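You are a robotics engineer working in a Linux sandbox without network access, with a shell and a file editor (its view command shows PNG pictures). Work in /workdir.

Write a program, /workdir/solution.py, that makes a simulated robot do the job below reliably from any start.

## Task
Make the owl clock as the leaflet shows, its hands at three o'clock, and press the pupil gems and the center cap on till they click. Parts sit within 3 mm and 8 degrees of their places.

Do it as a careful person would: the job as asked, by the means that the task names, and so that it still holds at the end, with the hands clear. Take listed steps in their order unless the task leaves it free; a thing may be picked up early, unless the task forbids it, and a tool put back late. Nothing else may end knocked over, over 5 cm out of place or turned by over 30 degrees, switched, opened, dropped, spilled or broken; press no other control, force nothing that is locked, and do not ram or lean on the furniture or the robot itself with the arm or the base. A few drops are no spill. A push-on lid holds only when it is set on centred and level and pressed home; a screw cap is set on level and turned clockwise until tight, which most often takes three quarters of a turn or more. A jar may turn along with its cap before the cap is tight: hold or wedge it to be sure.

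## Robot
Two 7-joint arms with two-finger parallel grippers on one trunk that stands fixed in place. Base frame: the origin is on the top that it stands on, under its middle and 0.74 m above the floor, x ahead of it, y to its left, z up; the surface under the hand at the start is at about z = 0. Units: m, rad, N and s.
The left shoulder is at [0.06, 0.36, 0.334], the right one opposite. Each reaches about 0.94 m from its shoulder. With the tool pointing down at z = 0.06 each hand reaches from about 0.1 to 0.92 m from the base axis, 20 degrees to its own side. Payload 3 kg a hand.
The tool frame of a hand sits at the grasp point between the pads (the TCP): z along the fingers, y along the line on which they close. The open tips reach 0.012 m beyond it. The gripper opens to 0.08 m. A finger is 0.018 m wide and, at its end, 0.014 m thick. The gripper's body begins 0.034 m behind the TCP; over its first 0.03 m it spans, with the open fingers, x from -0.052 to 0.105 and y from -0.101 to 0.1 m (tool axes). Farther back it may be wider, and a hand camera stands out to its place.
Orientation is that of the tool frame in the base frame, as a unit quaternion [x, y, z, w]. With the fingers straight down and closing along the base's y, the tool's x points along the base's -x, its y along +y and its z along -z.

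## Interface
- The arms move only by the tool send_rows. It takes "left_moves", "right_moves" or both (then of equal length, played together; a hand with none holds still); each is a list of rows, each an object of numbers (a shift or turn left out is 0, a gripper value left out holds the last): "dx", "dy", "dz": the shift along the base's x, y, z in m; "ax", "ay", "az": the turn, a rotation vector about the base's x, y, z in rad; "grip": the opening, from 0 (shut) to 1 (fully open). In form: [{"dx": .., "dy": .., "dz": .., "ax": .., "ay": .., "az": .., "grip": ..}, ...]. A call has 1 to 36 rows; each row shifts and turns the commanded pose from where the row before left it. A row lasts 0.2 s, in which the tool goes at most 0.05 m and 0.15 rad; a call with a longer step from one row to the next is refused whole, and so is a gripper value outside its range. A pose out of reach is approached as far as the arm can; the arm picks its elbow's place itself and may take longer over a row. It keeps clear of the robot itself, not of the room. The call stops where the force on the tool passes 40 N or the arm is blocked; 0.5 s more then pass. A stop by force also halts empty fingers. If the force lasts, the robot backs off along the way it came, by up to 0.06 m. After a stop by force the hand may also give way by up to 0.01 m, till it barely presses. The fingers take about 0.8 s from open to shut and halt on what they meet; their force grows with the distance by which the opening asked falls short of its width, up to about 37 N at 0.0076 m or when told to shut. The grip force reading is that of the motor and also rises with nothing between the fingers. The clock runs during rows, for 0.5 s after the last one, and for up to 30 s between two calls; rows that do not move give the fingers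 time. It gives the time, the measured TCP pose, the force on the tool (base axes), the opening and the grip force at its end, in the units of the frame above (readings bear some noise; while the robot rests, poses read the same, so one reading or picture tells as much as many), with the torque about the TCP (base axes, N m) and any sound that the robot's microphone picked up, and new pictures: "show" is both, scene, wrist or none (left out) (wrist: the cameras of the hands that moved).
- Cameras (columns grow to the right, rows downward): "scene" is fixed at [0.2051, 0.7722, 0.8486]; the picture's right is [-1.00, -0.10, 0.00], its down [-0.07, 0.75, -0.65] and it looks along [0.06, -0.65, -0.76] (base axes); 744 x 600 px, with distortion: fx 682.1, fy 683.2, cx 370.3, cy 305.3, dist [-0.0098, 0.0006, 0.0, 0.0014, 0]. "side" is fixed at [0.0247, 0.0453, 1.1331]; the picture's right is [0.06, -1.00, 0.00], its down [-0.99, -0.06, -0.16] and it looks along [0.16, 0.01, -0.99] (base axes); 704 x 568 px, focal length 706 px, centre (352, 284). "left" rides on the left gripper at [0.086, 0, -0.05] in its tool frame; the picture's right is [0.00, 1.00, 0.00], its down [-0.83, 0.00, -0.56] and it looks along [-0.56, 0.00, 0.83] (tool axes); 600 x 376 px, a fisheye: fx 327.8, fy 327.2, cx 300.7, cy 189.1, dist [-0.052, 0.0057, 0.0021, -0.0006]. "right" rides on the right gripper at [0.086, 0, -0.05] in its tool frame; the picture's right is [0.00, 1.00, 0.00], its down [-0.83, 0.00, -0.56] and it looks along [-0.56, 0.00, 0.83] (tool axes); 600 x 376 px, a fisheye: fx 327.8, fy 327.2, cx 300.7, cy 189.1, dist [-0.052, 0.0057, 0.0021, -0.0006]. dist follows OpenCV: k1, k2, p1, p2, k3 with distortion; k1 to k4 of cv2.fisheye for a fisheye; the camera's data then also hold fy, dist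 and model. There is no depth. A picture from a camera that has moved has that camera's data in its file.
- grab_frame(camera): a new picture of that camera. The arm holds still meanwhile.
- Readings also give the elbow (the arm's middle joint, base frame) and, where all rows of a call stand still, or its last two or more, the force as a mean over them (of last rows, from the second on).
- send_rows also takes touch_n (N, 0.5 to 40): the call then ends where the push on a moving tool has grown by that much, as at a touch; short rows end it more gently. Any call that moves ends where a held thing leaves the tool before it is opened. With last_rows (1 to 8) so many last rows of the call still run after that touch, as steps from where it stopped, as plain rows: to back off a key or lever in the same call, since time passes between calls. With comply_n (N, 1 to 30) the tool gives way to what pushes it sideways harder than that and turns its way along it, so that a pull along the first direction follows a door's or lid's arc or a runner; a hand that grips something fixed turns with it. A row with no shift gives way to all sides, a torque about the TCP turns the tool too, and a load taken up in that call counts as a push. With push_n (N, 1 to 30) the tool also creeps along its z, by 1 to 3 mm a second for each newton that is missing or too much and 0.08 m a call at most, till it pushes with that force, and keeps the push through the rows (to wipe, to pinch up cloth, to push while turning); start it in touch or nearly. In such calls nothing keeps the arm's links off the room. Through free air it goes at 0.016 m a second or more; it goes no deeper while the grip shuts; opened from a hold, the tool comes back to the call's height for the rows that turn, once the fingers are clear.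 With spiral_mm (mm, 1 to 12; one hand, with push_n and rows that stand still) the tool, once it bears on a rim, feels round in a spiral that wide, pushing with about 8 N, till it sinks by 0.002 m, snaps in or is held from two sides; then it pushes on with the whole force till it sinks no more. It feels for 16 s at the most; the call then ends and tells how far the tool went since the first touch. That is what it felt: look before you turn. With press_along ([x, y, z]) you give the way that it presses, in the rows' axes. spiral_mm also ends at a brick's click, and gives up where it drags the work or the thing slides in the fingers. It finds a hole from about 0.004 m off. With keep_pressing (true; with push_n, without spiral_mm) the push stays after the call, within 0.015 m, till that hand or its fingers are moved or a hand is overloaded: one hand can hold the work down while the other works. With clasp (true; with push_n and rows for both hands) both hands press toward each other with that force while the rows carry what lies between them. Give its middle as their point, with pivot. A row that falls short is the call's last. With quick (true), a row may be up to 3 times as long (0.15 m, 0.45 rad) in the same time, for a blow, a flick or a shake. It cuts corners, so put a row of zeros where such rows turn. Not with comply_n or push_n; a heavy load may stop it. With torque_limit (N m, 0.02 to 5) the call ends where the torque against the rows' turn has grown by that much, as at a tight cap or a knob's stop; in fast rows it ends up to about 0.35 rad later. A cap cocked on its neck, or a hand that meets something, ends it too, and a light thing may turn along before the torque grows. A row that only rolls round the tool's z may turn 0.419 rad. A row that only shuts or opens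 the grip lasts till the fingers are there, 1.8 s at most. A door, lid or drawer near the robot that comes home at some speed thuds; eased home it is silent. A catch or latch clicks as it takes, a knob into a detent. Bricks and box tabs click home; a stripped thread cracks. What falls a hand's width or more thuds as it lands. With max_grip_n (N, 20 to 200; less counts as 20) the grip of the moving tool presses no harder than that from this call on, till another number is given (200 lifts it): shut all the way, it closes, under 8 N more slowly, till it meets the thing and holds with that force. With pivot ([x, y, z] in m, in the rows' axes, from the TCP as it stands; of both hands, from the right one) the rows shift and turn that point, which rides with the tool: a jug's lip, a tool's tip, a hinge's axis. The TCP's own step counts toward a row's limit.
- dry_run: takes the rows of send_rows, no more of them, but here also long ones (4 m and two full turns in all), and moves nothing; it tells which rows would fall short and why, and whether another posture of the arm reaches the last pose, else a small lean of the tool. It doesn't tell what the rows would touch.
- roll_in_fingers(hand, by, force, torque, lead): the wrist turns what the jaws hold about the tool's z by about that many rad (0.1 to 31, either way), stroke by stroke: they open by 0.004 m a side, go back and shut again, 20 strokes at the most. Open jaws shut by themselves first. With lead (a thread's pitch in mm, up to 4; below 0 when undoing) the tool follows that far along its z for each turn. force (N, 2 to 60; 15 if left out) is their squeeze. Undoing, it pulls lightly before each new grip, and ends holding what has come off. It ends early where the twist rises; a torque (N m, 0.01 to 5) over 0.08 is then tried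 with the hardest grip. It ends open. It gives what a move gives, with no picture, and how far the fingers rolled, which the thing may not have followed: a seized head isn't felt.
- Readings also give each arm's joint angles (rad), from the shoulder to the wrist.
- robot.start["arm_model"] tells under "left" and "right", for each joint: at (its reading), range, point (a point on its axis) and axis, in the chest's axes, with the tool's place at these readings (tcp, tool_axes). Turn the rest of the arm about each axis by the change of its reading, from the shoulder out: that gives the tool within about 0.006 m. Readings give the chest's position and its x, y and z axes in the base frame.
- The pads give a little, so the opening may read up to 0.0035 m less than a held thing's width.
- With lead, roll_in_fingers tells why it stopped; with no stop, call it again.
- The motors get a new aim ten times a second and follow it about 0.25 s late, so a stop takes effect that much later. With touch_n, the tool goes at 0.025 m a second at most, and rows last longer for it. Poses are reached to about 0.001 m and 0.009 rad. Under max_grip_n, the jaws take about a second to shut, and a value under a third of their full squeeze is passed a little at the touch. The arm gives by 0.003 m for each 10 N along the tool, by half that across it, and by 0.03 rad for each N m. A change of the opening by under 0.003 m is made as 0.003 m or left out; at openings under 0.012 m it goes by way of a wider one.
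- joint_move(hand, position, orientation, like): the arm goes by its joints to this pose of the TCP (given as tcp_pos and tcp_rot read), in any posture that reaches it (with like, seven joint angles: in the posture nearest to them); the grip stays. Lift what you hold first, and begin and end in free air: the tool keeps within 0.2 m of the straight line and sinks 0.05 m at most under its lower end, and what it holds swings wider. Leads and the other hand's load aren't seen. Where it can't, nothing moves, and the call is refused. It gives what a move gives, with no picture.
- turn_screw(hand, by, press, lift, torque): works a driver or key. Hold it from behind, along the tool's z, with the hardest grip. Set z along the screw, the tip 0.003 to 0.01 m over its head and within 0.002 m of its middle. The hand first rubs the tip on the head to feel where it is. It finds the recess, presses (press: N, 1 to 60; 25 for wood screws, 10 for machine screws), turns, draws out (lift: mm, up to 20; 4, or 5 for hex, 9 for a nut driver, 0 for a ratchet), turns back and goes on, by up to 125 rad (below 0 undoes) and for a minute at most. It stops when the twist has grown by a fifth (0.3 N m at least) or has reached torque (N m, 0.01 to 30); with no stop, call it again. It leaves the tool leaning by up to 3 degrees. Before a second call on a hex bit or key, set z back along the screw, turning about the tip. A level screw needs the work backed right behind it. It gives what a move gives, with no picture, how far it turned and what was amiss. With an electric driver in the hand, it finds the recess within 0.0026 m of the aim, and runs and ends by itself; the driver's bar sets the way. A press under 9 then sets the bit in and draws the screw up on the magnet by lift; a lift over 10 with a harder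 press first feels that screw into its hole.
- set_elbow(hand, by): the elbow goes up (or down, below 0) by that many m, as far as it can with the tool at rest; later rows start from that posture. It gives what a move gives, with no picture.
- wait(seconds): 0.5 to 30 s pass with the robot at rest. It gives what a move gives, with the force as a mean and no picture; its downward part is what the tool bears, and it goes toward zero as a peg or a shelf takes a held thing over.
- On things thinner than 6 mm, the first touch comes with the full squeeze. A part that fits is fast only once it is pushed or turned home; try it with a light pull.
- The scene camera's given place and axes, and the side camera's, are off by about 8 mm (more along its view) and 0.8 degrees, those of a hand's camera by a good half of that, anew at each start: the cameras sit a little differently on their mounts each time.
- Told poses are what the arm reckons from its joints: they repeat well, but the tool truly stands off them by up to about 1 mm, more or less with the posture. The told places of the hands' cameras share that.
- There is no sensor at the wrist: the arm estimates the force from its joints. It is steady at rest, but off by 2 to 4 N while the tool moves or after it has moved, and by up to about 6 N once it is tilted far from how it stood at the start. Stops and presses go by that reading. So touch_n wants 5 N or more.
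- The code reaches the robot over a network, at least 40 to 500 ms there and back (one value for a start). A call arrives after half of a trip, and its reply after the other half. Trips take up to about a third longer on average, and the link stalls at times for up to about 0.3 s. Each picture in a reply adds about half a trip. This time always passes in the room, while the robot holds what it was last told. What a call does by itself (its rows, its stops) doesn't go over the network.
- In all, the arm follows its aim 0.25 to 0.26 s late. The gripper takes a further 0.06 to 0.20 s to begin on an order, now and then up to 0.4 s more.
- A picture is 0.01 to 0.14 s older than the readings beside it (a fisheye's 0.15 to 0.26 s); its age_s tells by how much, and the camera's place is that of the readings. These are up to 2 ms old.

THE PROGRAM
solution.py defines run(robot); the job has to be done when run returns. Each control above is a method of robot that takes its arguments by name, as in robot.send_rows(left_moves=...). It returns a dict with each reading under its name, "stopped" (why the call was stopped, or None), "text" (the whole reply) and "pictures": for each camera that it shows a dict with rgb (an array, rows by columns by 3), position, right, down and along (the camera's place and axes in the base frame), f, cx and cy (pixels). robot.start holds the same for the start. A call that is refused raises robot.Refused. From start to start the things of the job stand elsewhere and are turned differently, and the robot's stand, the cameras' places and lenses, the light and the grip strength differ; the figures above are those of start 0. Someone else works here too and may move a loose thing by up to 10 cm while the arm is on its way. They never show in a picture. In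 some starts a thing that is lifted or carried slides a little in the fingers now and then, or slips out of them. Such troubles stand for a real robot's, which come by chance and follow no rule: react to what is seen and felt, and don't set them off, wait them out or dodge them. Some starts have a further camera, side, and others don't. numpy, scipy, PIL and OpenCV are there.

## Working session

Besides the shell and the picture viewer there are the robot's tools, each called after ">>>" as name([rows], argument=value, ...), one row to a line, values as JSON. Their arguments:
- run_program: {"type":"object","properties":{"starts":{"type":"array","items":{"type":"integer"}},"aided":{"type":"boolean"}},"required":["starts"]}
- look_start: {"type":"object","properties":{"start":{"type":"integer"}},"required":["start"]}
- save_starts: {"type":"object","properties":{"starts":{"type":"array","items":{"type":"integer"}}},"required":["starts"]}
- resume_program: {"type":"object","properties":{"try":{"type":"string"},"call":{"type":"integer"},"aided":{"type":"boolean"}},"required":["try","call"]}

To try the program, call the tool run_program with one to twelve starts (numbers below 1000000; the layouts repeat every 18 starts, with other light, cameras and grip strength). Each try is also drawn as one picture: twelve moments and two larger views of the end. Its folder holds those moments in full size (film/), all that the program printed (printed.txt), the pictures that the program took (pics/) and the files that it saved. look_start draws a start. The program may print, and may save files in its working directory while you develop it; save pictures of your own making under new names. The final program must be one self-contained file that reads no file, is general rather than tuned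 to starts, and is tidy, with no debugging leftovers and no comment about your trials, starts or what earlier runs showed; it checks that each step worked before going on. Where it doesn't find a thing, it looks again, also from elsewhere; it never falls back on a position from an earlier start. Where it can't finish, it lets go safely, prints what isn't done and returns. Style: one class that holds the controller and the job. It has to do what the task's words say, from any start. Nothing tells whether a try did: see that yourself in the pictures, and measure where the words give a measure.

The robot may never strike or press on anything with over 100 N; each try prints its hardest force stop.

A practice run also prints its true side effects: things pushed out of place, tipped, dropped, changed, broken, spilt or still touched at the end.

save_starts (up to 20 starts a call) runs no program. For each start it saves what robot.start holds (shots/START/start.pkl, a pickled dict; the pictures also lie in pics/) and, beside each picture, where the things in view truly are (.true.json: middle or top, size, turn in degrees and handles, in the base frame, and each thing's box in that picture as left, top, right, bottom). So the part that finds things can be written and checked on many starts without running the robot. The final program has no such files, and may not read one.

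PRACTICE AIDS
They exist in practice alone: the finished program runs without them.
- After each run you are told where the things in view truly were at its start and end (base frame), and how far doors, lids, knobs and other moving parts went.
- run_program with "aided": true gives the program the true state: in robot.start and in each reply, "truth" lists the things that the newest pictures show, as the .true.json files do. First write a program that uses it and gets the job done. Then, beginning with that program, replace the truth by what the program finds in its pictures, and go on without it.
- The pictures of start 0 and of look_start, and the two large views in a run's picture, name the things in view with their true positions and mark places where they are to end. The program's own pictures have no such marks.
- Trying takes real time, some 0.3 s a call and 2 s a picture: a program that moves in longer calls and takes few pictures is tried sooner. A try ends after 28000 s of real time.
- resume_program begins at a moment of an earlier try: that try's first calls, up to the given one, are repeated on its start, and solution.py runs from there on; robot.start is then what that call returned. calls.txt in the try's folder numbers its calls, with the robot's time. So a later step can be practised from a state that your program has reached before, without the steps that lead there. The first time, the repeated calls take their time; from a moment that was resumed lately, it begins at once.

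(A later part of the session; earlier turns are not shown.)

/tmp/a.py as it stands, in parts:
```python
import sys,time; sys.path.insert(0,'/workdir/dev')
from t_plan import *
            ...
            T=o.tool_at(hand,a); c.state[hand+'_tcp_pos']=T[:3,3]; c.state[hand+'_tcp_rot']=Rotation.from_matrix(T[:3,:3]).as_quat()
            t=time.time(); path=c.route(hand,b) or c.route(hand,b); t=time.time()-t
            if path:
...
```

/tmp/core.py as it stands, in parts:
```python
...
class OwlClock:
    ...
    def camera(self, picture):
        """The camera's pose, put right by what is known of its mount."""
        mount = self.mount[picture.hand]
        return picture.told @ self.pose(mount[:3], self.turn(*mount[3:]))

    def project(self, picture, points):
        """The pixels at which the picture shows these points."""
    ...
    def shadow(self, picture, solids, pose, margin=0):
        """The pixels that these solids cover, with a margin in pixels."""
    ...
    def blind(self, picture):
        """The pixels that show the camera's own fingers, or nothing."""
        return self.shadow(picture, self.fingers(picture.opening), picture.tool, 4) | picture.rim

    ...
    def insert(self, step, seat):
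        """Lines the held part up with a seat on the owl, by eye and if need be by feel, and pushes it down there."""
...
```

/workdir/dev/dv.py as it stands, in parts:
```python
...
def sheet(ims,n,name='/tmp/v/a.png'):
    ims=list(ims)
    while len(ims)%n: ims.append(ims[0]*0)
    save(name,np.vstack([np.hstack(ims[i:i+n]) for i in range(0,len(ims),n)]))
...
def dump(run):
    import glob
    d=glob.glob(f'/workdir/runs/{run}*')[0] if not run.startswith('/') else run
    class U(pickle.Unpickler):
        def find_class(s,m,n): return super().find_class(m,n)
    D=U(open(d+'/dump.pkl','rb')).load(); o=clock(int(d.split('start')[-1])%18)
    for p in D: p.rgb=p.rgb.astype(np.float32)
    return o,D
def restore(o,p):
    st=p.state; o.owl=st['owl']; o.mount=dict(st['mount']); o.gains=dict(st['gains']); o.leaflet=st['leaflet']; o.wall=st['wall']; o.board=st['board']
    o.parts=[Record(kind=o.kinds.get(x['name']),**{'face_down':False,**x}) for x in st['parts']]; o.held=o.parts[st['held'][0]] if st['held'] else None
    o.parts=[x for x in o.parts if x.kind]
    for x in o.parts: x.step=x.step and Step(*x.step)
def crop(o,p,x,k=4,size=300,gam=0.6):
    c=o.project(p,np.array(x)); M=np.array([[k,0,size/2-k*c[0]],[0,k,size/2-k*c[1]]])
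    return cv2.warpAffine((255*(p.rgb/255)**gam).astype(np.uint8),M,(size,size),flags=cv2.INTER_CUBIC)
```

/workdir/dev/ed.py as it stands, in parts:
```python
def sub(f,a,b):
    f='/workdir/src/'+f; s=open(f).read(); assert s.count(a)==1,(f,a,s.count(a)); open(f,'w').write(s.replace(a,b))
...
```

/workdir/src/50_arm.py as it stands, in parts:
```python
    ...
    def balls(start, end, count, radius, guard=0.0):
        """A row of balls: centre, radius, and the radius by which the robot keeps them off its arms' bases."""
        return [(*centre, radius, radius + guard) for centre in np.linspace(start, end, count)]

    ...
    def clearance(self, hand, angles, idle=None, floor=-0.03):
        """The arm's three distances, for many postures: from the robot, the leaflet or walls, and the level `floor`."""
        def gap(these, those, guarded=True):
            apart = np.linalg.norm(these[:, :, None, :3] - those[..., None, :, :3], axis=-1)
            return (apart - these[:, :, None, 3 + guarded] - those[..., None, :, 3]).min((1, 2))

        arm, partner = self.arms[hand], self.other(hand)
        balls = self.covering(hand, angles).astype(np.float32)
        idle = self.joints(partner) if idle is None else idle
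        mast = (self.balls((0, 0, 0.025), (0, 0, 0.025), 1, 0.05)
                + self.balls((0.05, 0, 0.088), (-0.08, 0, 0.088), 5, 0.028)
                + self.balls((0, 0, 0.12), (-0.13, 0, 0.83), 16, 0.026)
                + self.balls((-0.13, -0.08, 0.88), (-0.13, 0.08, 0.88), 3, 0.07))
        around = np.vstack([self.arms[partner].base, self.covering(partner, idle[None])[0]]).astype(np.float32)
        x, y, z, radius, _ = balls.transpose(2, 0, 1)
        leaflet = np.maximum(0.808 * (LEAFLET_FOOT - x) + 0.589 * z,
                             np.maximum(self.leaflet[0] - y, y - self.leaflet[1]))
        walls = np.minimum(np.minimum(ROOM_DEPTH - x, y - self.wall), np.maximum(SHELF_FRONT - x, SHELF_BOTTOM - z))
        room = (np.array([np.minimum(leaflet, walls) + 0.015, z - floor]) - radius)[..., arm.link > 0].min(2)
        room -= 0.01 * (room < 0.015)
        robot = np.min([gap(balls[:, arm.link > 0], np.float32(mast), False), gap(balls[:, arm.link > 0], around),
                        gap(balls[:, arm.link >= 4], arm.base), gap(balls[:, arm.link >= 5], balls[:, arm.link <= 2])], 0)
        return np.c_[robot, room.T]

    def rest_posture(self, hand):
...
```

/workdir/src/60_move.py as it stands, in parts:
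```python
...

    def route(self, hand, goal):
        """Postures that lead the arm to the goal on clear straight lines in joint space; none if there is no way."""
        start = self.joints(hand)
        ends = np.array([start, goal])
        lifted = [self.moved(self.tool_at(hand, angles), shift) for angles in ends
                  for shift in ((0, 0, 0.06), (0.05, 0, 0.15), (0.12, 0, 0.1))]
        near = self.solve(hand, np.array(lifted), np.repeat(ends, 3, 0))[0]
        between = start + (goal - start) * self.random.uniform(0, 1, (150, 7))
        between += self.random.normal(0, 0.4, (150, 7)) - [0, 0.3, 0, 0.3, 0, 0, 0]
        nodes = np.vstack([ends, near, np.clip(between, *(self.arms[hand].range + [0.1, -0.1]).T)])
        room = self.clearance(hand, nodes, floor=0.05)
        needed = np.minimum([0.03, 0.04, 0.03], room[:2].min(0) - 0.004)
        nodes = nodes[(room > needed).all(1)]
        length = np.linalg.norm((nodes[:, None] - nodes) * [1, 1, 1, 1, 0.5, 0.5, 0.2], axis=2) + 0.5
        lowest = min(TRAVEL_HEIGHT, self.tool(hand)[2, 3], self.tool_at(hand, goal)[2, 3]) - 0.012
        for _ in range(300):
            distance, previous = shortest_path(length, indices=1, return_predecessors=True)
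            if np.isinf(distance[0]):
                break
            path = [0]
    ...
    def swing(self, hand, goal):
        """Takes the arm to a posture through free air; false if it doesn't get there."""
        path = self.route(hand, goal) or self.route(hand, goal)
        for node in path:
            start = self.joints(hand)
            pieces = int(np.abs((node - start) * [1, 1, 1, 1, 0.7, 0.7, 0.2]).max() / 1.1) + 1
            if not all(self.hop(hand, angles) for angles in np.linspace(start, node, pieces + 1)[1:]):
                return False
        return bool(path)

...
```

```bash
cd /workdir && cat > /tmp/e.py <<'E'
import sys; sys.path.insert(0,'/workdir/dev')
from ed import *
sub('50_arm.py','''        robot = np.min([gap(balls[:, arm.link > 0], np.float32(mast), False), gap(balls[:, arm.link > 0], around),
                        gap(balls[:, arm.link >= 4], arm.base), gap(balls[:, arm.link >= 5], balls[:, arm.link <= 2])], 0)
        return np.c_[robot, room.T]
''','''        robot = [gap(balls[:, arm.link > 0], np.float32(mast), False), gap(balls[:, arm.link > 0], around),
                 gap(balls[:, arm.link >= 4], arm.base), gap(balls[:, arm.link >= 5], balls[:, arm.link <= 2])]
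        return np.c_[np.min(robot, 0), room.T]
''')
sub('60_move.py','def route(self, hand, goal):','def route(self, hand, goal, margin=0.03):')
sub('60_move.py','np.minimum([0.03, 0.04, 0.03], room','np.minimum([margin, margin + 0.01, margin], room')
sub('60_move.py','path = self.route(hand, goal) or self.route(hand, goal)','path = self.route(hand, goal) or self.route(hand, goal) or self.route(hand, goal, 0.016)')
E
python3 /tmp/e.py; awk 'length>120{print FILENAME": "FNR" "length}' src/*.py
sed -i 's/path=c.route(hand,b) or c.route(hand,b);/path=c.route(hand,b) or c.route(hand,b) or (nm=="new" and c.route(hand,b,0.016));/' /tmp/a.py
timeout 560 python3 /tmp/a.py 9 12 6 10 17 & cat src/75_find.py; wait
```

```text
    # ------------------------------------------------------------------ finding things

    def spread_over(self, pictures, look, points):
        """The pictures' mean cue at a grid of points; where none shows a point, the mean of all."""
        total, count = np.zeros((2, *points.shape[:2]), np.float32)
        for picture in pictures:
            pixels = self.project(picture, points)
            shown = self.sample(1 - self.blind(picture), pixels)
            total += shown * self.cue(picture, look, self.sample(picture.rgb, pixels))
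            count += shown
        return np.where(count > 0, total / np.maximum(count, 1), total.sum() / max(count.sum(), 1))

    def spot(self, model, level, pictures, headings):
        """Where a large flat thing is, roughly, by matching its plan with the pictures."""
        cell, corner = 3 * MM, np.array([-0.05, -0.6])
        grid = np.dstack([*(np.mgrid[:250, :430] * cell + corner[:, None, None]), np.full((250, 430), level)])
        seen, best = self.spread_over(pictures, model[0][0], grid), []
        for heading in headings:
            pose = self.pose(axes=self.turn(z=heading))
            extent = self.placed(pose, np.vstack(model[0][1]))[:, :2]
            low, shape = extent.min(0) - 0.015, (np.ptp(extent, axis=0) / cell + 10).astype(int)
            plan = sum(sign * self.plan_view(solids, pose, cell, low, shape).astype(np.float32)
                       for sign, (_, solids) in zip((1, -1), model))
            _, match, _, at = cv2.minMaxLoc(cv2.matchTemplate(seen, plan, cv2.TM_CCOEFF_NORMED))
            best.append((match, self.moved(pose, [*(corner + cell * np.array(at[::-1]) - low), level])))
        return max(best, key=lambda option: option[0])[1]

    def whereabouts(self, part, picture):
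        return picture.tool @ part.hold if part is self.held else part.pose

    @staticmethod
    def alike(look, other):
        """Whether two colours are near enough in hue to be taken for one another."""
        return look in COLOURS and other in COLOURS and np.cos(np.radians(COLOURS[look][0] - COLOURS[other][0])) > 0.3

    def cover(self, picture, height, but=None):
        """The pixels in which things that stand higher than `height` may hide something."""
        mask = np.zeros_like(picture.rim)
        for part in self.parts:
            pose = self.whereabouts(part, picture)
            if part is not but and pose[2, 3] + 8 * MM > height:
                mask |= self.shadow(picture, part.kind.solids, pose, 3)
        if DIAL_TOP - 5 * MM > height:
            mask |= self.shadow(picture, self.body[0][1], self.owl, 3)
        return mask

    def hidden(self, picture, part):
        """The pixels in which the fingers or other things may hide a part."""
        return self.blind(picture) | self.cover(picture, part.pose[2, 3] + 4 * MM, part)

    def fit_owl(self, pictures, pose, reaches=(10, 5, 3, 2)):
        """Measures the owl's pose anew; false if the pictures don't show it there."""
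        cover = [self.cover(picture, DIAL_TOP) for picture in pictures]
        fit = self.fit(self.body, self.laid(pose, DIAL_TOP), pictures, FLAT * [1, 1, 2, 1, 1, 1], reaches, cover)
        if fit.support > 0.55 and fit.points > 80:
            self.owl = fit.pose
            for part in self.parts:
                part.pose = self.owl @ self.seat(part.step) if part.step else part.pose
        return self.owl is fit.pose

    def fit_part(self, part, pose, pictures, slack, reaches=(10, 5, 3, 2), axes=np.eye(3)):
        cover = [self.cover(picture, pose[2, 3] + 4 * MM, part) for picture in pictures]
        slack = slack * ([1, 1, 1, 0.3, 0.3, 0.01] if part.kind.round and self.lean(pose) < 0.5 else 1)
        return self.fit(part.kind.model, pose, pictures, slack, reaches, cover, axes)

    def spot_owl(self, picture):
        """Finds the owl anywhere in a picture; false if it isn't there."""
        pose = self.spot(self.body, DIAL_TOP, [picture], np.radians(np.arange(-180, 180, 10)))
        return self.fit_owl([picture], pose, (14, 8, 5, 3, 2))

    def spot_board(self, pictures):
        """Measures the board and the leaflet's ends, and takes the board's colour to balance the cameras."""
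        slab = [self.solid(self.box(-160, 160, -330, 330), 0)]
        model = [("pale", slab)]
        pose = self.spot(model, BOARD_TOP, pictures, [0.0])
        cover = [self.cover(picture, 0) for picture in pictures]
        fit = self.fit(model, pose, pictures, FLAT * [1, 1, 0.1, 1, 1, 0.1], cover=cover)
        self.board = Record(solids=slab, pose=self.laid(fit.pose, BOARD_TOP))
        self.wall, self.berth = self.board.pose[1, 3] - WALL_DISTANCE, self.placed(self.board.pose, OWL_HOME)
        y, z = np.meshgrid(np.arange(-0.7, 0.8, 0.005), [0.02, 0.035, 0.05, 0.065])
        pale = self.spread_over(pictures, "pale", np.dstack([LEAFLET_FOOT + 0.008 + z / LEAFLET_SLOPE, y, z])).mean(0)
        run = np.convolve(pale - pale.mean(), np.ones(round(LEAFLET_WIDTH / 0.005)), "same")
        middle = y[0, np.where(np.abs(y[0] - self.board.pose[1, 3]) < 0.15, run, -np.inf).argmax()]
        self.leaflet = middle + np.array([-1, 1]) * (LEAFLET_WIDTH / 2 + 0.01)

    def balance(self, picture):
        """Sets a camera's colour gains so that the board round the owl has its usual colour."""
        pixels = self.project(picture, self.placed(self.board.pose, self.solid(self.circle(125, count=200), 0)))[None]
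        shown = self.sample(1 - (self.blind(picture) | self.cover(picture, 0)), pixels) > 0
        if shown.sum() > 20:
            white = np.median(self.sample(picture.rgb, pixels)[shown], 0) / BOARD_COLOUR
            self.gains[picture.hand] = white.mean() / white

    def blobs(self, picture, kind, but=None):
        """Patches of a kind's colour and about its size that no other known thing accounts for."""
        cue, known = self.cue(picture, kind.look, picture.rgb), self.blind(picture)
        levels = np.where(self.shadow(picture, self.body[0][1], self.owl, 3), DIAL_TOP, BOARD_TOP)
        light = self.shadow(picture, self.body[1][1], self.owl)
        for part in self.parts:
            if part.step and not part.kind.small and part.name not in POINTERS:
                top = self.shadow(picture, [solid[solid[:, 2] > 0] for solid in part.kind.solids], part.pose)
                levels[top > 0], light = DIAL_TOP + WALL, light | top
                known |= top & (self.cue(picture, part.kind.look, picture.rgb) > 0.3) if kind.look == "dark" else 0
            grey = kind.look == "white" or kind.look == "dark" and part.kind.small
            if (grey or self.alike(kind.look, part.kind.look)) and part is not but:
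                known |= self.shadow(picture, part.kind.solids, self.whereabouts(part, picture), 3)
        if kind.look == "dark":
            cue -= cv2.morphologyEx(cue, cv2.MORPH_OPEN, np.ones((75, 75))) + 0.6
            known |= self.cover(picture, -1, but) > cv2.erode(light, np.ones((5, 5)))
        if kind.look in ("dark", "gold", "orange", "yellow", "white"):
            known |= self.shadow(picture, self.body[1 if kind.look == "white" else -1][1], self.owl, 3)
        count, labels, stats, middles = cv2.connectedComponentsWithStats((cue > 0.5).astype(np.uint8) & ~known)
        lens, found = self.camera(picture)[:3, 3], []
        for label, ray in zip(range(1, count), self.rays(picture, middles[1:])):
            reach = (lens[2] - levels[tuple(middles[label, ::-1].astype(int))] - 4 * MM) / max(-ray[2], 1e-3)
            place, size = lens + reach * ray, stats[label, 4] * (reach / picture.focal[0]) ** 2 / kind.area
            on_table = -0.04 < place[0] < LEAFLET_FOOT + 0.01 and abs(place[1] - self.board.pose[1, 3]) < TABLE_REACH
            if 0.35 < size < 2.2 and reach < 0.7 and on_table:
                mask = labels == label
                if kind.look != "dark" or self.cue(picture, "coloured", np.median(picture.rgb[mask], 0)) < 0.5:
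                    found.append(Record(picture=picture, mask=mask.astype(np.uint8), ray=ray, place=place))
        return found

    def level(self, place):
        """The height of what bears a part whose holes are at this place: another part, the owl, board or table."""
        local = self.placed(np.linalg.inv(self.board.pose), place)
        on_board = (np.abs(local[:2]) < self.board.solids[0].max(0)[:2] + 4 * MM).all()
        return max((top for top in (DIAL_TOP, DIAL_TOP + WALL) if place[2] > top), default=BOARD_TOP * on_board)

    def ranked(self, kind, blobs, middle, leans):
        """A part's attitudes with these leans and any heading, those first whose outlines suit the blobs best."""
        ranks = []
        for lean in leans:
            turns = Rotation.from_euler("z", np.radians(np.arange(0, 360, 12))[:, None]).as_matrix() @ self.turn(*lean)
            misfit = np.zeros(len(turns))
            for blob in blobs:
                clouds = middle + (kind.cloud - kind.middle) @ turns.transpose(0, 2, 1)
                pixels = self.project(blob.picture, clouds).astype(np.float32)
                outline = max(cv2.findContours(blob.mask, cv2.RETR_EXTERNAL, cv2.CHAIN_APPROX_NONE)[0], key=len)[:, 0]
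                outline = outline[::len(outline) // 40 + 1].astype(np.float32)
                misfit += self.sample(cv2.distanceTransform(1 - blob.mask, cv2.DIST_L2, 3), pixels).mean(1)
                misfit += np.sqrt(((pixels[:, :, None] - outline) ** 2).sum(3).min(1)).mean(1)
            ranks += zip(misfit, turns)
        return [turn for _, turn in sorted(ranks, key=lambda rank: rank[0])]

    def recognise(self, kind, blobs, but=None):
        """The pose that best explains these blobs of one part: flat and face up, unless it clearly lies otherwise."""
        across = [np.eye(3) - np.outer(blob.ray, blob.ray) for blob in blobs] + [0.01 * np.outer(UP, UP)]
        middle = np.linalg.solve(sum(across), sum(a @ blob.place for a, blob in zip(across, blobs + blobs[:1])))
        pictures = [blob.picture for blob in blobs]
        cover = [self.cover(picture, middle[2] - 2 * MM, but) for picture in pictures]

        def fits(leans, tries, resting=True):
            tried = []
            for turn in self.ranked(kind, blobs, middle, leans):
                if len(tried) < tries and all((turn * other).sum(0)[2 * kind.round:].min() < 0.85 for other in tried):
                    tried.append(turn)
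                    pose = self.pose(middle - turn @ kind.middle, turn)
                    if resting:
                        pose[2, 3] = self.level([*pose[:2, 3], middle[2]]) - (kind.skin @ turn[2]).min()
                    fit = self.fit(kind.model, pose, pictures, FLAT if resting else ANY_WAY, (8, 5, 3, 2), cover)
                    fit.pose[2, 3] -= min(self.placed(fit.pose, kind.skin)[:, 2].min() + MM, 0)
                    fit.flat = self.lean(fit.pose) < 0.04
                    doubt = (not resting) * (0.12 if kind.round else 0.05) + 0.01 * self.lean(fit.pose)
                    fit.merit = (fit.support - doubt - 0.4) * len(fit.misses)
                    yield fit

        found = [*fits([(0, 0)], 3), *fits([(np.pi, 0)] * kind.sided, 1)]
        if len(blobs) > 1 and max(fit.support for fit in found) < 0.93:
            found += fits([(np.pi / 2, 0)] * kind.round, 8)
            tilts = ((0.4, 4), (0.9, 4), (1.57, 16), (2.3, 4))[:3 + kind.sided]
            leans = [lean * way for lean, count in tilts for way in self.circle(1, count=1 if kind.round else count)]
            found += fits([(0, 0), *leans], 6, resting=False)
        best = max(found, key=lambda fit: fit.merit)
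        whole = sum(len(self.edges(picture, kind.model, best.pose, 2, 0 * picture.rim)[0]) for picture in pictures)
        best.support = min(best.support, best.points / (0.6 * whole + 1))
        if best.flat:
            best.pose = self.laid(best.pose, best.pose[2, 3])
        elif kind.round:
            best.pose[:3, :3] = self.turn(z=np.arctan2(*best.pose[1::-1, 2])) @ self.turn(y=self.lean(best.pose))
        return best

    def shows(self, picture, part):
        """How much of a part's colour is where it is believed to be, or nan if that place isn't well in view."""
        clear = self.shadow(picture, part.kind.model[0][1], part.pose)
        whole = clear.sum()
        clear &= ~self.hidden(picture, part)
        if clear.sum() < max(0.7 * whole, 150):
            return np.nan
        cue = self.cue(picture, part.kind.look, picture.rgb[clear > 0])
        if part.kind.look == "dark":
            around = self.shadow(picture, part.kind.solids, part.pose, 12) > clear
            cue -= np.percentile(self.cue(picture, "dark", picture.rgb[around]), 20) + 0.4
        return (cue > 0.4).mean()

    def notice(self, picture, wanted=None, least=0.4):
        """Forgets loose parts that have left their place, and takes in missing ones that the picture shows.

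        A wanted part needs only the support `least`, has the first claim on what was taken for a part of like colour,
        and is also looked for by its back.
        """
        sought = [(name, kind, least if name == wanted else 0.4) for name, kind in self.kinds.items()]
        sought += [(name, kind.back, 0.6) for name, kind in self.kinds.items() if name == wanted and kind.back]
        for part in [part for part in self.parts if not part.step and part is not self.held]:
            claimed = wanted and self.alike(self.kinds[wanted].look, part.kind.look)
            if self.shows(picture, part) < (np.inf if claimed else 0.15):
                self.forget(part)
        for name, kind, needed in sought:
            if self.missing(name):
                fits = [self.recognise(kind, [blob]) for blob in self.blobs(picture, kind)[:6]]
                fits = sorted(((fit.support - 0.15 * self.doubts(fit.pose), fit) for fit in fits),
                              key=lambda rated: -rated[0])
                self.parts += [Record(name=name, kind=kind, pose=fit.pose, flat=True, face_down=False, step=None)
                               for support, fit in fits[:self.missing(name)] if support > needed]

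    def doubts(self, pose):
        """How often a part was looked for in vain at about this place."""
        return sum(np.linalg.norm(place - pose[:3, 3]) < 0.02 for place in self.doubted)

    def missing(self, name):
        """How many parts of this name have not been found."""
        return sum(step.name == name for step in STEPS) - sum(part.name == name for part in self.parts)

    def loose(self, name):
        return [part for part in self.parts if part.name == name and not part.step]

    def forget(self, part):
        self.parts = [other for other in self.parts if other is not part]
old 140 [1.   1.45 0.08] 2.938117027282715 [[16.71 16.71 18.02 18.02 25.12 25.53]
 [ 3.8  15.04 16.51 17.17 18.99 19.51]
 [-1.62  0.4   0.4   0.4   0.4   0.4 ]]
new 140 [1.   1.61 0.26] 8.433300018310547 [[18.02 18.02 22.86 26.94 27.01 28.46]
 [22.15 26.68 28.56 34.76 37.78 38.81]
 [-3.14  0.4   0.4   0.4   0.4   0.4 ]]
```

```bash
cd /workdir && cat src/45_shape.py src/70_see.py
```

```text
    # ------------------------------------------------------------------ shapes, built of convex solids

    @staticmethod
    def circle(radius, x=0.0, y=0.0, count=40):
        angle = np.arange(count) * 2 * np.pi / count
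        return np.c_[np.cos(angle), np.sin(angle)] * radius + [x, y]

    @staticmethod
    def box(x0, x1, y0, y1):
        return np.array([[x0, y0], [x1, y0], [x1, y1], [x0, y1]], float)

    @staticmethod
    def solid(outline, *levels):
        """The corners, in metres, of an outline given in millimetres at these heights."""
        return np.vstack([np.c_[outline, np.full(len(outline), level)] for level in levels]) * MM

    @staticmethod
    def cloud(solids):
        """Points along the edges of these solids."""
        return np.vstack([np.linspace(corners, np.roll(corners, 1, 0), 1 + 70 // len(corners), False).reshape(-1, 3)
                          for corners in solids])

    @staticmethod
    def lattice(*values):
        """Every combination of these values, one in a row."""
        return np.stack(np.meshgrid(*values, indexing="ij"), -1).reshape(-1, len(values))

    def plan_view(self, solids, pose, cell, corner, shape):
        """The cells of a grid (rows along x, columns along y) that these solids cover."""
        mask = np.zeros(shape, np.uint8)
        for solid in solids:
            cells = (self.placed(pose, solid)[:, 1::-1] - corner[::-1]) / cell
            cv2.fillConvexPoly(mask, cv2.convexHull(np.round(8 * cells).astype(np.int32)), 1, shift=3)
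        return mask

    def fingers(self, opening):
        """Both fingers in the tool frame, each as a tip and a shank."""
        gap = opening / 2 / MM
        tip = np.vstack([self.solid(self.box(-9, 9, gap, gap + 12), 10),
                         self.solid(self.box(-10, 10, gap, gap + 18), -10)])
        shank = np.vstack([self.solid(self.box(-10, 10, gap + 3, gap + 18), -10),
                           self.solid(self.box(-11, 11, gap + 3, gap + 27), -45)])
        return [solid * [1, side, 1] for solid in (tip, shank) for side in (1, -1)]

    def owl_shape(self):
        """The body as layers of (look, solids), about the dial's middle, with x toward the head."""
        circle, box, solid = self.circle, self.box, self.solid

        def peg(x, y, height):
            return np.vstack([solid(circle(2.9, x, y, 16), PLATE, height - 1.5), solid(circle(1.4, x, y, 16), height)])

        ear = np.vstack([[[143, 38], [120, 71]], circle(3, 157.4, 68.7, 12)])
        branch = np.vstack([circle(6, x, y, 16) for x in (-84.9, -71) for y in (53.9, -53.9)])
        head = [[60, 70], [143, 71.5], [143, -71.5], [60, -70]]
        plate = [circle([95.4, 91.8], 10, 0, 72), head, ear, ear * [1, -1], branch]
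        ticks = [solid(box(45.1, 49.9, -half, half), 0) @ self.turn(z=hour * np.pi / 6)
                 for hour, half in enumerate([1.25, 0.75, 0.75] * 4)]
        paired = (109.1, 34, 17.3), (35.9, 74.7, 8.3), (-8.1, 76.2, 8.3), (-73.2, 39, 8.3), (-73.2, 21, 8.3)
        pegs = [peg(78, 0, 8.3), peg(67, 0, 8.3)] + [peg(x, side * y, top) for side in (1, -1) for x, y, top in paired]
        return [("dark", [solid(outline, PLATE - 9, PLATE) for outline in plate]),
                ("light", [solid(circle(52.1, count=72), 0)]),
                ("dark", ticks), ("light", pegs), ("dark", [solid(circle(5.9), 0, 0.8), peg(0, 0, 28)])]

    def part_shapes(self):
        """The kinds of part, each about the middle of its holes at its underside, as it lies on the owl.

        A grip is a pair of opposite places on the part's side, in millimetres; a rough one only serves to move it
        about, as does the one across its faces. A small part has a blind hole; a sided one has another outline when
        upside down; one with a back then has another colour.
        """
        circle, solid = self.circle, self.solid

        def kind(look, solids, holes, grips, face=None, rough=(), back=None, round=False, small=False, sided=False):
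            model = [(look, face or solids)]
            model += [("black" if look == "dark" else "dark", [solid(circle(3.35, *at, 24), level) for at in holes])
                      for level in (-0.1, 9)[:2 - small]]
            cloud = self.cloud(face or solids)
            plan = self.plan_view(face or solids, np.eye(4), MM, (-0.06, -0.06), (120, 120))
            middle = np.r_[(np.argwhere(plan).mean(0) - 60) * MM, cloud[:, 2].mean()]
            walls = [[np.linspace([*place, 0.5], [*place, 8.5], 10) for place in grip] for grip in (*grips, *rough)]
            walls += [[np.linspace([0, -4, level], [0, 4, level], 10) for level in (0, 9)]] * (not small)
            return Record(look=look, solids=solids, model=model, cloud=cloud, skin=self.cloud(solids), middle=middle,
                          area=plan.sum() * MM ** 2, walls=np.array(walls) * MM, true_grips=len(grips),
                          back=back, round=round, small=small, sided=sided)

        def across(radius):
            return [(place, -place) for place in circle(radius, count=16)[:8]]

        def clock_hand(look, root, tip):
            blade = [[5, root], [tip - 6, 3], [tip, 0], [tip - 6, -3], [5, -root]]
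            return kind(look, [solid(circle(9), 0, 9), solid(blade, 0, 1.6)], [(0, 0)], across(8.6)[1::2],
                        rough=across(9.2)[::2], sided=True)

        def eye(look):
            disc = [solid(circle(26), 0, 9)], [(0, 0)], across(26)
            return kind(look, *disc, [solid(circle(20), 9)], back=kind("white", *disc, round=True), round=True)

        cos, sin = circle(1, count=64).T
        wing = np.c_[53.85 * cos - 4, sin * (15.8 + 4.7 * cos)]
        toes = [circle(6.3, -8.9, y, 24) for y in (-11.8, 0, 11.8)]
        foot = [np.vstack([circle(4, x, y, 16) for x in (4, -5) for y in (14, -14)]), *toes]
        askew = [((-3.1 + x, y), (-3.1 - x, -y)) for x, side in ((13.9, 5.1), (14.7, 9.5), (9.6, 17), (6, 18.4))
                 for y in (side, -side)]
        beak = [[16.25, 0], [9.5, 11.75], [1.6, 11.75], [-18.15, 0], [1.6, -11.75], [9.5, -11.75]]
        gem = np.vstack([solid(circle(radius), level) for radius, level in ((8.8, 0), (9.2, 8.7), (5, 13.1))])
        cap = np.vstack([solid(circle(radius), level)
                         for radius, level in ((7.8, 0), (7.8, 8.8), (7, 12.2), (4.8, 13.5), (2, 14.4))])
        return {
            "wing": kind("purple", [solid(wing, 0, 9)], [(22, 0), (-22, 0)], [((8, 16.45), (8, -16.45))],
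                         rough=[((-16, 14.4), (-16, -14.4)), ((28, 15), (28, -15))]),
            "foot": kind("pink", [solid(outline, 0, 9) for outline in foot], [(0, 9), (0, -9)],
                         [((8, 0), (-15.2, 0)), ((-3, 18), (-3, -18))], rough=askew),
            "beak": kind("orange", [solid(beak, 0, 9)], [(5.5, 0), (-5.5, 0)],
                         [((5.5, 11.75), (5.5, -11.75))],
                         rough=[((9.5, 11.75), (-3, -9)), ((9.5, -11.75), (-3, 9)), (beak[0], beak[3])]),
            "yellow eye": eye("yellow"), "teal eye": eye("teal"),
            "hour hand": clock_hand("red", 3.7, 30), "minute hand": clock_hand("blue", 3.2, 44),
            "cap": kind("gold", [cap], [(0, 0)], across(8), round=True, small=True, sided=True),
            "gem": kind("dark", [gem], [(0, 0)], across(9.2), round=True, small=True, sided=True),
        }

    # ------------------------------------------------------------------ pictures

    def snap(self, hand):
        """A picture from a hand's camera, once the arm has settled."""
        self.note(self.robot.wait(seconds=0.5))
        told = self.robot.grab_frame(camera=hand)["pictures"][hand]
        return self.picture(told, hand, self.tool(hand), self.opening(hand))

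    def picture(self, told, hand, tool, opening):
        """A fisheye picture with its camera's data and the hand's state."""
        axes = Rotation.from_matrix(np.array([told["right"], told["down"], told["along"]]).T).as_matrix()
        rgb = cv2.GaussianBlur(np.asarray(told["rgb"], np.float32), (0, 0), 0.6)
        rim = (rgb.max(2) < 2).astype(np.uint8)
        rim[:3] = rim[-3:] = rim[:, :3] = rim[:, -3:] = 1
        return Record(rgb=rgb, rim=rim, hand=hand, tool=tool, opening=opening, told=self.pose(told["position"], axes),
                      focal=np.array([told["f"], told["fy"]]), middle=np.array([told["cx"], told["cy"]]),
                      bend=np.r_[told["dist"][::-1], 1.0])

    def camera(self, picture):
        """The camera's pose, put right by what is known of its mount."""
        mount = self.mount[picture.hand]
        return picture.told @ self.pose(mount[:3], self.turn(*mount[3:]))

    def project(self, picture, points):
        """The pixels at which the picture shows these points."""
        camera = self.camera(picture)
        local = (points - camera[:3, 3]) @ camera[:3, :3]
        radius = np.hypot(local[..., 0], local[..., 1]) + 1e-12
        angle = np.minimum(np.arctan2(radius, local[..., 2]), 1.7)
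        scale = angle * np.polyval(picture.bend, angle ** 2) / radius
        return local[..., :2] * scale[..., None] * picture.focal + picture.middle

    def rays(self, picture, pixels):
        """Unit directions, in base axes, in which the camera sees these pixels."""
        flat = (pixels - picture.middle) / picture.focal
        angle = bent = np.linalg.norm(flat, axis=-1, keepdims=True) + 1e-12
        for _ in range(6):
            angle = bent / np.polyval(picture.bend, angle ** 2)
        return np.concatenate([flat / bent * np.sin(angle), np.cos(angle)], -1) @ self.camera(picture)[:3, :3].T

    @staticmethod
    def sample(image, pixels):
        return cv2.remap(image, pixels.astype(np.float32), None, cv2.INTER_LINEAR)

    def hulls(self, picture, solids, pose):
        """The outline of each convex solid: its corners in space and in the picture."""
        for solid in solids:
            corners = self.placed(pose, solid)
            pixels = self.project(picture, corners)
            order = cv2.convexHull(pixels.astype(np.float32), returnPoints=False)[:, 0]
            yield corners[order], pixels[order]

    def shadow(self, picture, solids, pose, margin=0):
        """The pixels that these solids cover, with a margin in pixels."""
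        mask = np.zeros(picture.rgb.shape[:2], np.uint8)
        for _, pixels in self.hulls(picture, solids, pose):
            outline = np.round(8 * pixels).astype(np.int32)
            cv2.fillConvexPoly(mask, outline, 1, shift=3)
            if margin:
                cv2.polylines(mask, [outline], True, 1, 2 * margin, shift=3)
        return mask

    def cue(self, picture, look, rgb):
        """How much these colours have this look: dark, light, black, white, coloured, paler than wood, or a part's."""
        rgb = rgb * self.gains[picture.hand]
        if look in ("dark", "light"):
            return np.log(rgb + 6).mean(-1) * (1.5 if look == "light" else -1.5)
        if look == "black":
            return np.clip(1.5 - rgb.mean(-1) / 8, 0, 1)
        chroma = np.log(rgb + 6) @ CHROMA
        if look == "coloured":
            return np.linalg.norm(chroma, axis=-1)
        if look == "white":
            return np.clip(2 - np.linalg.norm(chroma, axis=-1) / 0.04, 0, 1) * (rgb.mean(-1) > picture.rgb.mean())
        if look == "pale":
            return -3.5 * np.clip(chroma[..., 0], 0.1, 0.5)
        hue, spread, least, full, vivid = COLOURS[look]
        off = (np.degrees(np.arctan2(chroma[..., 1], chroma[..., 0])) - hue + 180) % 360 - 180
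        strength = (np.linalg.norm(chroma, axis=-1) - least) / (full - least)
        return np.clip([strength, 2 - np.abs(off) / spread, (np.ptp(rgb, axis=-1) / vivid - 0.4) / 0.6], 0, 1).prod(0)

    def blind(self, picture):
        """The pixels that show the camera's own fingers, or nothing."""
        return self.shadow(picture, self.fingers(picture.opening), picture.tool, 4) | picture.rim

    def facing(self, picture, pose):
        """The cosine of the angle at which the camera looks on a thing's top; below 0 if it sees the underside."""
        sight = self.camera(picture)[:3, 3] - pose[:3, 3]
        return pose[:3, 2] @ sight / np.linalg.norm(sight)

    def contour(self, picture, model, pose, blind):
        """Points on the visible outlines of a model's layers, with their outward normals.

        A flat layer shows from above or, if it lies under the model's origin, from below.
        """
        facing = self.facing(picture, pose)
        for look, solids in model[::-1]:
            if np.ptp(solids[0][:, 2]) == 0 and (facing < 0.3 if solids[0][0, 2] >= 0 else facing > -0.6):
                continue
            points, normals = [], []
            for corners, pixels in self.hulls(picture, solids, pose):
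                sides = np.roll(pixels, -1, 0) - pixels
                length = np.linalg.norm(sides, axis=1)
                ends = np.cumsum(length)
                along = np.linspace(0, ends[-1], int(ends[-1] / max(2.0, ends[-1] / 120)) + 2)[1:-1]
                side = np.searchsorted(ends, along)
                share = ((ends[side] - along) / length[side])[:, None]
                points.append(share * corners[side] + (1 - share) * corners[(side + 1) % len(corners)])
                normals.append(sides[side, ::-1] * [1, -1] / length[side, None])
            points, normals = np.vstack(points), np.vstack(normals)
            if len(points):
                pixels, own = self.project(picture, points), self.shadow(picture, solids, pose)
                clear = self.sample(1 - blind, pixels[None])[0] > self.sample(own, (pixels + 2.5 * normals)[None])[0]
                if clear.any():
                    yield look, points[clear], normals[clear], pixels[clear]
            blind = blind | self.shadow(picture, solids, pose, 2)

    def edges(self, picture, model, pose, reach, blind):
        """For each outline point: its place, its normal, and where along that the edge is seen (or nan)."""
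        steps = np.arange(-reach - 1.5, reach + 2, 0.5)
        found = [np.zeros((0, 6))]
        for look, points, normals, pixels in self.contour(picture, model, pose, blind):
            profile = self.sample(picture.rgb, pixels[:, None] + steps[:, None] * normals[:, None])
            cue = self.cue(picture, look, profile)
            if look in COLOURS and abs(pose[2, 2]) < 0.82:
                shade = self.cue(picture, "dark", profile)
                cue = np.maximum(cue, np.clip(1.5 * (shade - shade.min(1, keepdims=True)) - 0.5, 0, 0.9))
            slope = np.linalg.norm(profile[:, 2:] - profile[:, :-2], axis=2)
            before, peak, after = slope[:, 1:-3], slope[:, 2:-2], slope[:, 3:-1]
            rise = cue[:, :-6] - cue[:, 6:]
            score = np.where((peak >= before) & (peak > after) & (rise > 0.25), rise * np.sqrt(peak), 0)
            best = np.arange(len(score)), (score / (1 + (steps[3:-3] / reach) ** 2)).argmax(1)
            bend = np.minimum((before + after - 2 * peak)[best], -1e-6)
            shift = steps[3:-3][best[1]] + 0.25 * (before - after)[best] / bend
            found.append(np.c_[points, normals, np.where(score[best] > 0, shift + (pixels * normals).sum(1), np.nan)])
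        found = np.vstack(found)
        return found[:, :3], found[:, 3:5], found[:, 5]

    def fit(self, model, pose, pictures, slack, reaches=(10, 5, 3, 2), cover=None, axes=np.eye(3), apparent=None):
        """Moves a model till its outlines lie on the pictures' edges.

        `slack` is how far it may be off, along and about `axes`; `cover` gives for each picture the pixels that other
        things hide. With `apparent`, the place where each picture seems to show it, the camera's mount is fitted too.
        Returns the pose, the share of the outline that is borne out (in all, and in each picture), the number of
        points that are, and by how many pixels each point misses its edge.
        """
        start, count, calibrate = pose, len(pictures), apparent is not None
        frame = np.kron(np.eye(2), axes)
        stiffness = np.diag(np.r_[np.zeros(6), (MOUNT_SLACK if calibrate else np.full(6, 1e-7)) ** -2.0,
                                  np.tile([(0.3 * MM) ** -2] * 3 + [0.2 ** -2], count)])
        stiffness[:6, :6] = frame @ np.diag(np.asarray(slack, float) ** -2) @ frame.T
        extra = np.zeros((count, 4))
        extra[:, :3] = apparent - pose[:3, 3] if calibrate else 0
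        hidden = [self.blind(picture) | (cover[k] if cover else 0) for k, picture in enumerate(pictures)]
        for reach in reaches:
            seen = []
            for k, picture in enumerate(pictures):
                shifted = self.moved(pose, extra[k, :3])
                points, normals, edge = self.edges(picture, model, shifted, reach, hidden[k])
                seen.append((self.placed(np.linalg.inv(shifted), points), normals, edge))
            for _ in range(3):
                mount = self.mount[pictures[0].hand]
                curvature = stiffness.copy()
                pull = -stiffness @ np.r_[self.offset(start, pose), mount * calibrate, extra.ravel()]
                misses = []
                for k, (picture, (points, normals, edge)) in enumerate(zip(pictures, seen)):
                    points, camera = self.placed(pose, points) + extra[k, :3], self.camera(picture)
                    along = (self.project(picture, points + 1e-5 * np.eye(4, 3)[:, None]) * normals).sum(2)
                    gradient = (along[:3] - along[3]).T / 1e-5
                    miss = np.nan_to_num(edge - along[3] - extra[k, 3], nan=1e3)
                    slope = np.zeros((len(points), len(pull)))
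                    slope[:, :12] = np.c_[gradient, np.cross(points - pose[:3, 3], gradient),
                                          -gradient @ picture.told[:3, :3],
                                          -np.cross(points - camera[:3, 3], gradient) @ picture.told[:3, :3]]
                    slope[:, 12 + 4 * k:16 + 4 * k] = np.c_[gradient, np.ones(len(points))]
                    weight = 2 / (1 + (miss / (0.4 * reach)) ** 2) ** 2
                    curvature += slope.T * weight @ slope
                    pull += slope.T @ (weight * miss)
                    misses.append(miss)
                step = np.linalg.solve(curvature, pull)
                pose, extra = self.moved(pose, step[:3], step[3:6]), extra + step[12:].reshape(count, 4)
                self.mount[pictures[0].hand] = mount + step[6:12] * calibrate
        shares = [(np.abs(miss) < 1).sum() / max(len(miss), 1) for miss in misses]
        misses = np.abs(np.concatenate(misses))
        return Record(pose=pose, support=(misses < 1).sum() / max(len(misses), 1), shares=shares,
                      points=(misses < 1).sum(), misses=misses)
```

```bash
cd /workdir && tail -42 runs/059_start241/log.txt | cut -c1-150 | grep -v 'fit keep\|fit spot\|fit fit_owl'; sed -n '/def pick/,/def let_go/p' src/85_job.py
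```

```text
1562 #1034   FORGET gem[51.2 -2.3  0. ] h179 l0 -> None
1562 #1034  INSPECT gem[51.2 -2.3  0. ] h179 l0 -> False
1572 #1041   RECOGNISE -> fit s0.24 False
1572 #1041   RECOGNISE -> fit s0.18 True
1572 #1041   RECOGNISE -> fit s0.25 False
1572 #1041   RECOGNISE -> fit s0.23 True
1577 #1044   RECOGNISE -> fit s0.20 True
1584 #1048   RECOGNISE -> fit s0.27 False
1584 #1048  SEARCH gem -> None
1588 #1051   RECOGNISE -> fit s0.30 True
1598 #1057   FORGET gem[ 47.  -39.9  13.2] h-116 l180 -> None
1598 #1057  INSPECT gem[ 47.  -39.9  13.2] h-116 l180 -> False
1598 #1057 DO_STEP gem -> False
1615 #1067    fit seated owl [256, 257, 258] s0.99 n1177 [ 0.2 -0.  -0.3] [ 0. -0.  0.]
1615 #1067    fit seated purple [256, 257, 258] s0.93 n378 [ 0.2 -0.2 -0.2] [-1.4 -0.2  0.5]
1615 #1067   SEATED wing[317.4 -55.4  33.3] h-1 l0 -> True
1615 #1067    fit seated owl [256, 257, 258] s0.99 n1183 [-0.  -0.  -0.3] [0. 0. 0.]
1615 #1067    fit seated purple [256, 257, 258] s0.89 n352 [ 0.2 -0.  -0.4] [-0.9  0.2  0.3]
1615 #1067   SEATED wing[324.2  95.3  33.4] h-5 l0 -> True
1615 #1067    fit seated owl [256, 257, 258] s0.99 n1184 [-0.  -0.  -0.3] [ 0. -0. -0.]
1615 #1067    fit seated pink [256, 257, 258] s0.82 n254 [-0.1 -0.2 -0. ] [ 0.6 -0.4  0.3]
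1615 #1067   SEATED foot[232.4  -6.1  33.3] h-3 l0 -> True
1615 #1067    fit seated owl [256, 257, 258] s0.99 n1185 [ 0.   0.  -0.3] [0. 0. 0.]
1615 #1067    fit seated pink [256, 257, 258] s0.88 n245 [-0.1 -0.3  0.1] [0.1 0.1 1.1]
1615 #1067   SEATED foot[235.1  53.8  33.4] h-3 l0 -> True
1615 #1067    fit seated owl [256, 257, 258] s0.99 n1181 [ 0.   0.  -0.3] [ 0. -0. -0.]
1615 #1067    fit seated orange [256, 257, 258] s0.81 n257 [0.2 0.  0.1] [-0.3 -0.1  0.4]
1615 #1067   SEATED beak[379.3  17.3  33.3] h-3 l0 -> True
1615 #1067    fit seated owl [256, 257, 258] s0.99 n1183 [-0.  -0.  -0.3] [0. 0. 0.]
1615 #1067    fit seated teal [256, 257, 258] s0.92 n294 [-0.3 -0.2 -0.2] [ 0.  -0.1  0. ]
1615 #1067   SEATED teal eye[414.3 -18.3  33.3] h-3 l0 -> True
1615 #1067    fit seated owl [256, 257, 258] s0.99 n1184 [-0.   0.  -0.3] [ 0. -0. -0.]
1615 #1067    fit seated dark [256, 257, 258] s0.95 n127 [-0.  0. -0.] [ 0.  0. -0.]
1615 #1067   SEATED gem[417.4  49.6  42.4] h-3 l0 -> True
1615 #1067    fit seated owl [256, 257, 258] s0.99 n1184 [ 0.  -0.  -0.3] [0. 0. 0.]
1615 #1067    fit seated yellow [256, 257, 258] s1.00 n242 [ 0.3 -0.2  0.1] [ 0.1 -0.   0. ]
1615 #1067   SEATED yellow eye[417.4  49.6  33.4] h-3 l0 -> True
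1615 #1067  UNSEATED -> ..
1615 #1067 MEND -> ..
    def pick(self, part, grasp):
        """Takes the part, watching it on the way down, and lifts it; true if it is held as planned."""
        hand = grasp.hand
        if not self.reach(grasp):
            return False
        self.jaws(hand, grasp.width + 2 * JAW_GAP)
        planned, back, pictures = part.pose, self.retreat(grasp.pose), []
        slack = FLAT if part.flat else ANY_WAY * [1, 1, 0.4, 0.15, 0.15, 1]
        for height in (0.06, 0.025, 0):
            target = part.pose @ np.linalg.inv(planned) @ grasp.pose
            goal = self.moved(target, back * height)
            if not (self.approach(hand, goal) if pictures else self.glide(hand, goal)):
                if "force" in str(self.state["stopped"]):
                    self.bumps.append(target)
                return False
            pictures.append(self.snap(hand))
            guess = self.pose([*part.pose[:2, 3], planned[2, 3]], planned[:3, :3])
            fit = self.fit_part(part, guess, pictures, slack, (12, 6, 3, 2))
            if fit.shares[-1] < (0.5 if part.flat else 0.35) and height:
                return False
            part.pose = fit.pose
        steady = slack * [1, 1, 0.01 if part.flat else 1, 3, 3, 1]
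        before = self.fit_part(part, part.pose, pictures[-1:], steady, (4, 2))
        self.jaws(hand, 0)
        picture = self.snap(hand)
        if picture.opening < 4 * MM:
            self.let_go(hand, grasp.width)
            return False
        inward = np.linalg.inv(picture.tool)
        self.held, part.width = part, picture.opening + SQUEEZE
        part.hold = inward @ part.pose if part.flat else grasp.hold
        after = self.fit_part(part, picture.tool @ part.hold, [picture], steady, (8, 5, 3, 2))
        if min(before.support, after.support) > 0.4:
            part.hold = inward @ self.moved(after.pose, part.pose[:3, 3] - before.pose[:3, 3])
        part.sight = inward @ self.fit_part(part, after.pose, [picture], SLIDE, (3, 2), picture.tool[:3, :3]).pose
        out = self.way_out(part, picture.tool)
        if out.any():
            self.glide(hand, self.moved(self.aim[hand], out + UP * 1.5 * MM), 0.005)
        self.glide(hand, self.moved(self.aim[hand], back * 0.03), 0.01)
        self.glide(hand, self.moved(self.aim[hand], back * max(TRAVEL_HEIGHT - self.aim[hand][2, 3], 0)), 0.025)
        return self.holding() and abs(part.width - grasp.width) < 3 * MM

    def let_go(self, hand, width):
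```

```bash
cd /workdir && grep -n 'DROP\|SLIP\|DO_STEP' runs/059_start241/log.txt | cut -c1-120; cat > /tmp/a.py <<'E'
import sys; sys.path.insert(0,'/workdir/dev')
from dv import *
o,D=dump('059_start241')
g=np.array([0.369,-0.024,0.040]); ims=[]
for p in D[100:]:
    restore(o,p); u=o.project(p,g); d=np.linalg.norm(o.camera(p)[:3,3]-g)
    if 30<u[0]<570 and 30<u[1]<346 and d<0.3 and not o.blind(p)[int(u[1]),int(u[0])]: ims.append((p.n,d,p))
print([(n,round(d,2)) for n,d,_ in ims])
sel=ims[-40::4][:10]+ims[-2:]; out=[]
for n,d,p in sel:
    restore(o,p); out.append(crop(o,p,g,k=3*d/0.2,size=250,gam=0.5)); print(n,np.median(p.rgb[o.shadow(p,o.body[0][1],o.owl)>0],0))
sheet(out,4)
E
rm -f /tmp/v/a.png; python3 /tmp/a.py
```

```text
91: 180 #123 DO_STEP wing -> True
112: 237 #158    SLIP wing at [311.6 -95.5 115. ] pitch 0.0 []
150: 290 #203 DO_STEP wing -> True
181: 352 #248 DO_STEP foot -> True
212: 403 #287 DO_STEP foot -> True
248: 454 #326 DO_STEP beak -> True
268: 493 #355    SLIP yellow eye at [ 447.8 -215.2  115. ] pitch 0.7 []
304: 544 #397 DO_STEP yellow eye -> True
326: 583 #428    SLIP teal eye at [398.7 -55.6  97.6] pitch 0.0 []
364: 634 #470 DO_STEP teal eye -> True
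402: 688 #511 DO_STEP gem -> True
423: 725 #542    SLIP gem at [398.4 -55.7 106.9] pitch 0.0 []
731:1598 #1057 DO_STEP gem -> False
[(100, np.float64(0.14)), (101, np.float64(0.14)), (102, np.float64(0.12)), (103, np.float64(0.1)), (104, np.float64(0.12)), (111, np.float64(0.14)), (112, np.float64(0.11)), (113, np.float64(0.13)), (120, np.float64(0.14)), (121, np.float64(0.19)), (122, np.float64(0.19)), (123, np.float64(0.17)), (124, np.float64(0.13)), (125, np.float64(0.14)), (126, np.float64(0.24)), (127, np.float64(0.24)), (144, np.float64(0.24)), (151, np.float64(0.25)), (156, np.float64(0.25)), (164, np.float64(0.25)), (166, np.float64(0.18)), (168, np.float64(0.24)), (169, np.float64(0.24)), (171, np.float64(0.16)), (174, np.float64(0.15)), (175, np.float64(0.2)), (176, np.float64(0.25)), (181, np.float64(0.25)), (189, np.float64(0.25)), (194, np.float64(0.2)), (196, np.float64(0.25)), (197, np.float64(0.25)), (204, np.float64(0.24)), (210, np.float64(0.24)), (213, np.float64(0.24)), (215, np.float64(0.26)), (216, np.float64(0.24)), (226, np.float64(0.25)), (229, np.float64(0.16)), (230, np.float64(0.23)), (231, np.float64(0.21)), (232, np.float64(0.18)), (233, np.float64(0.26)), (234, np.float64(0.24)), (236, np.float64(0.16)), (237, np.float64(0.17)), (238, np.float64(0.23)), (239, np.float64(0.21)), (240, np.float64(0.18)), (241, np.float64(0.26)), (242, np.float64(0.25)), (250, np.float64(0.25)), (256, np.float64(0.21)), (257, np.float64(0.18)), (258, np.float64(0.21))]
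127 [110.  76.  97.]
164 [103.  64.  88.]
171 [67. 65. 52.]
181 [102.  63.  87.]
197 [108.  66.  89.]
215 [109.  72.  96.]
230 [84. 69. 59.]
234 [122.  72. 105.]
239 [88. 76. 62.]
250 [112.  66.  99.]
257 [102.  66.  84.]
258 [122.  75.  90.]
```

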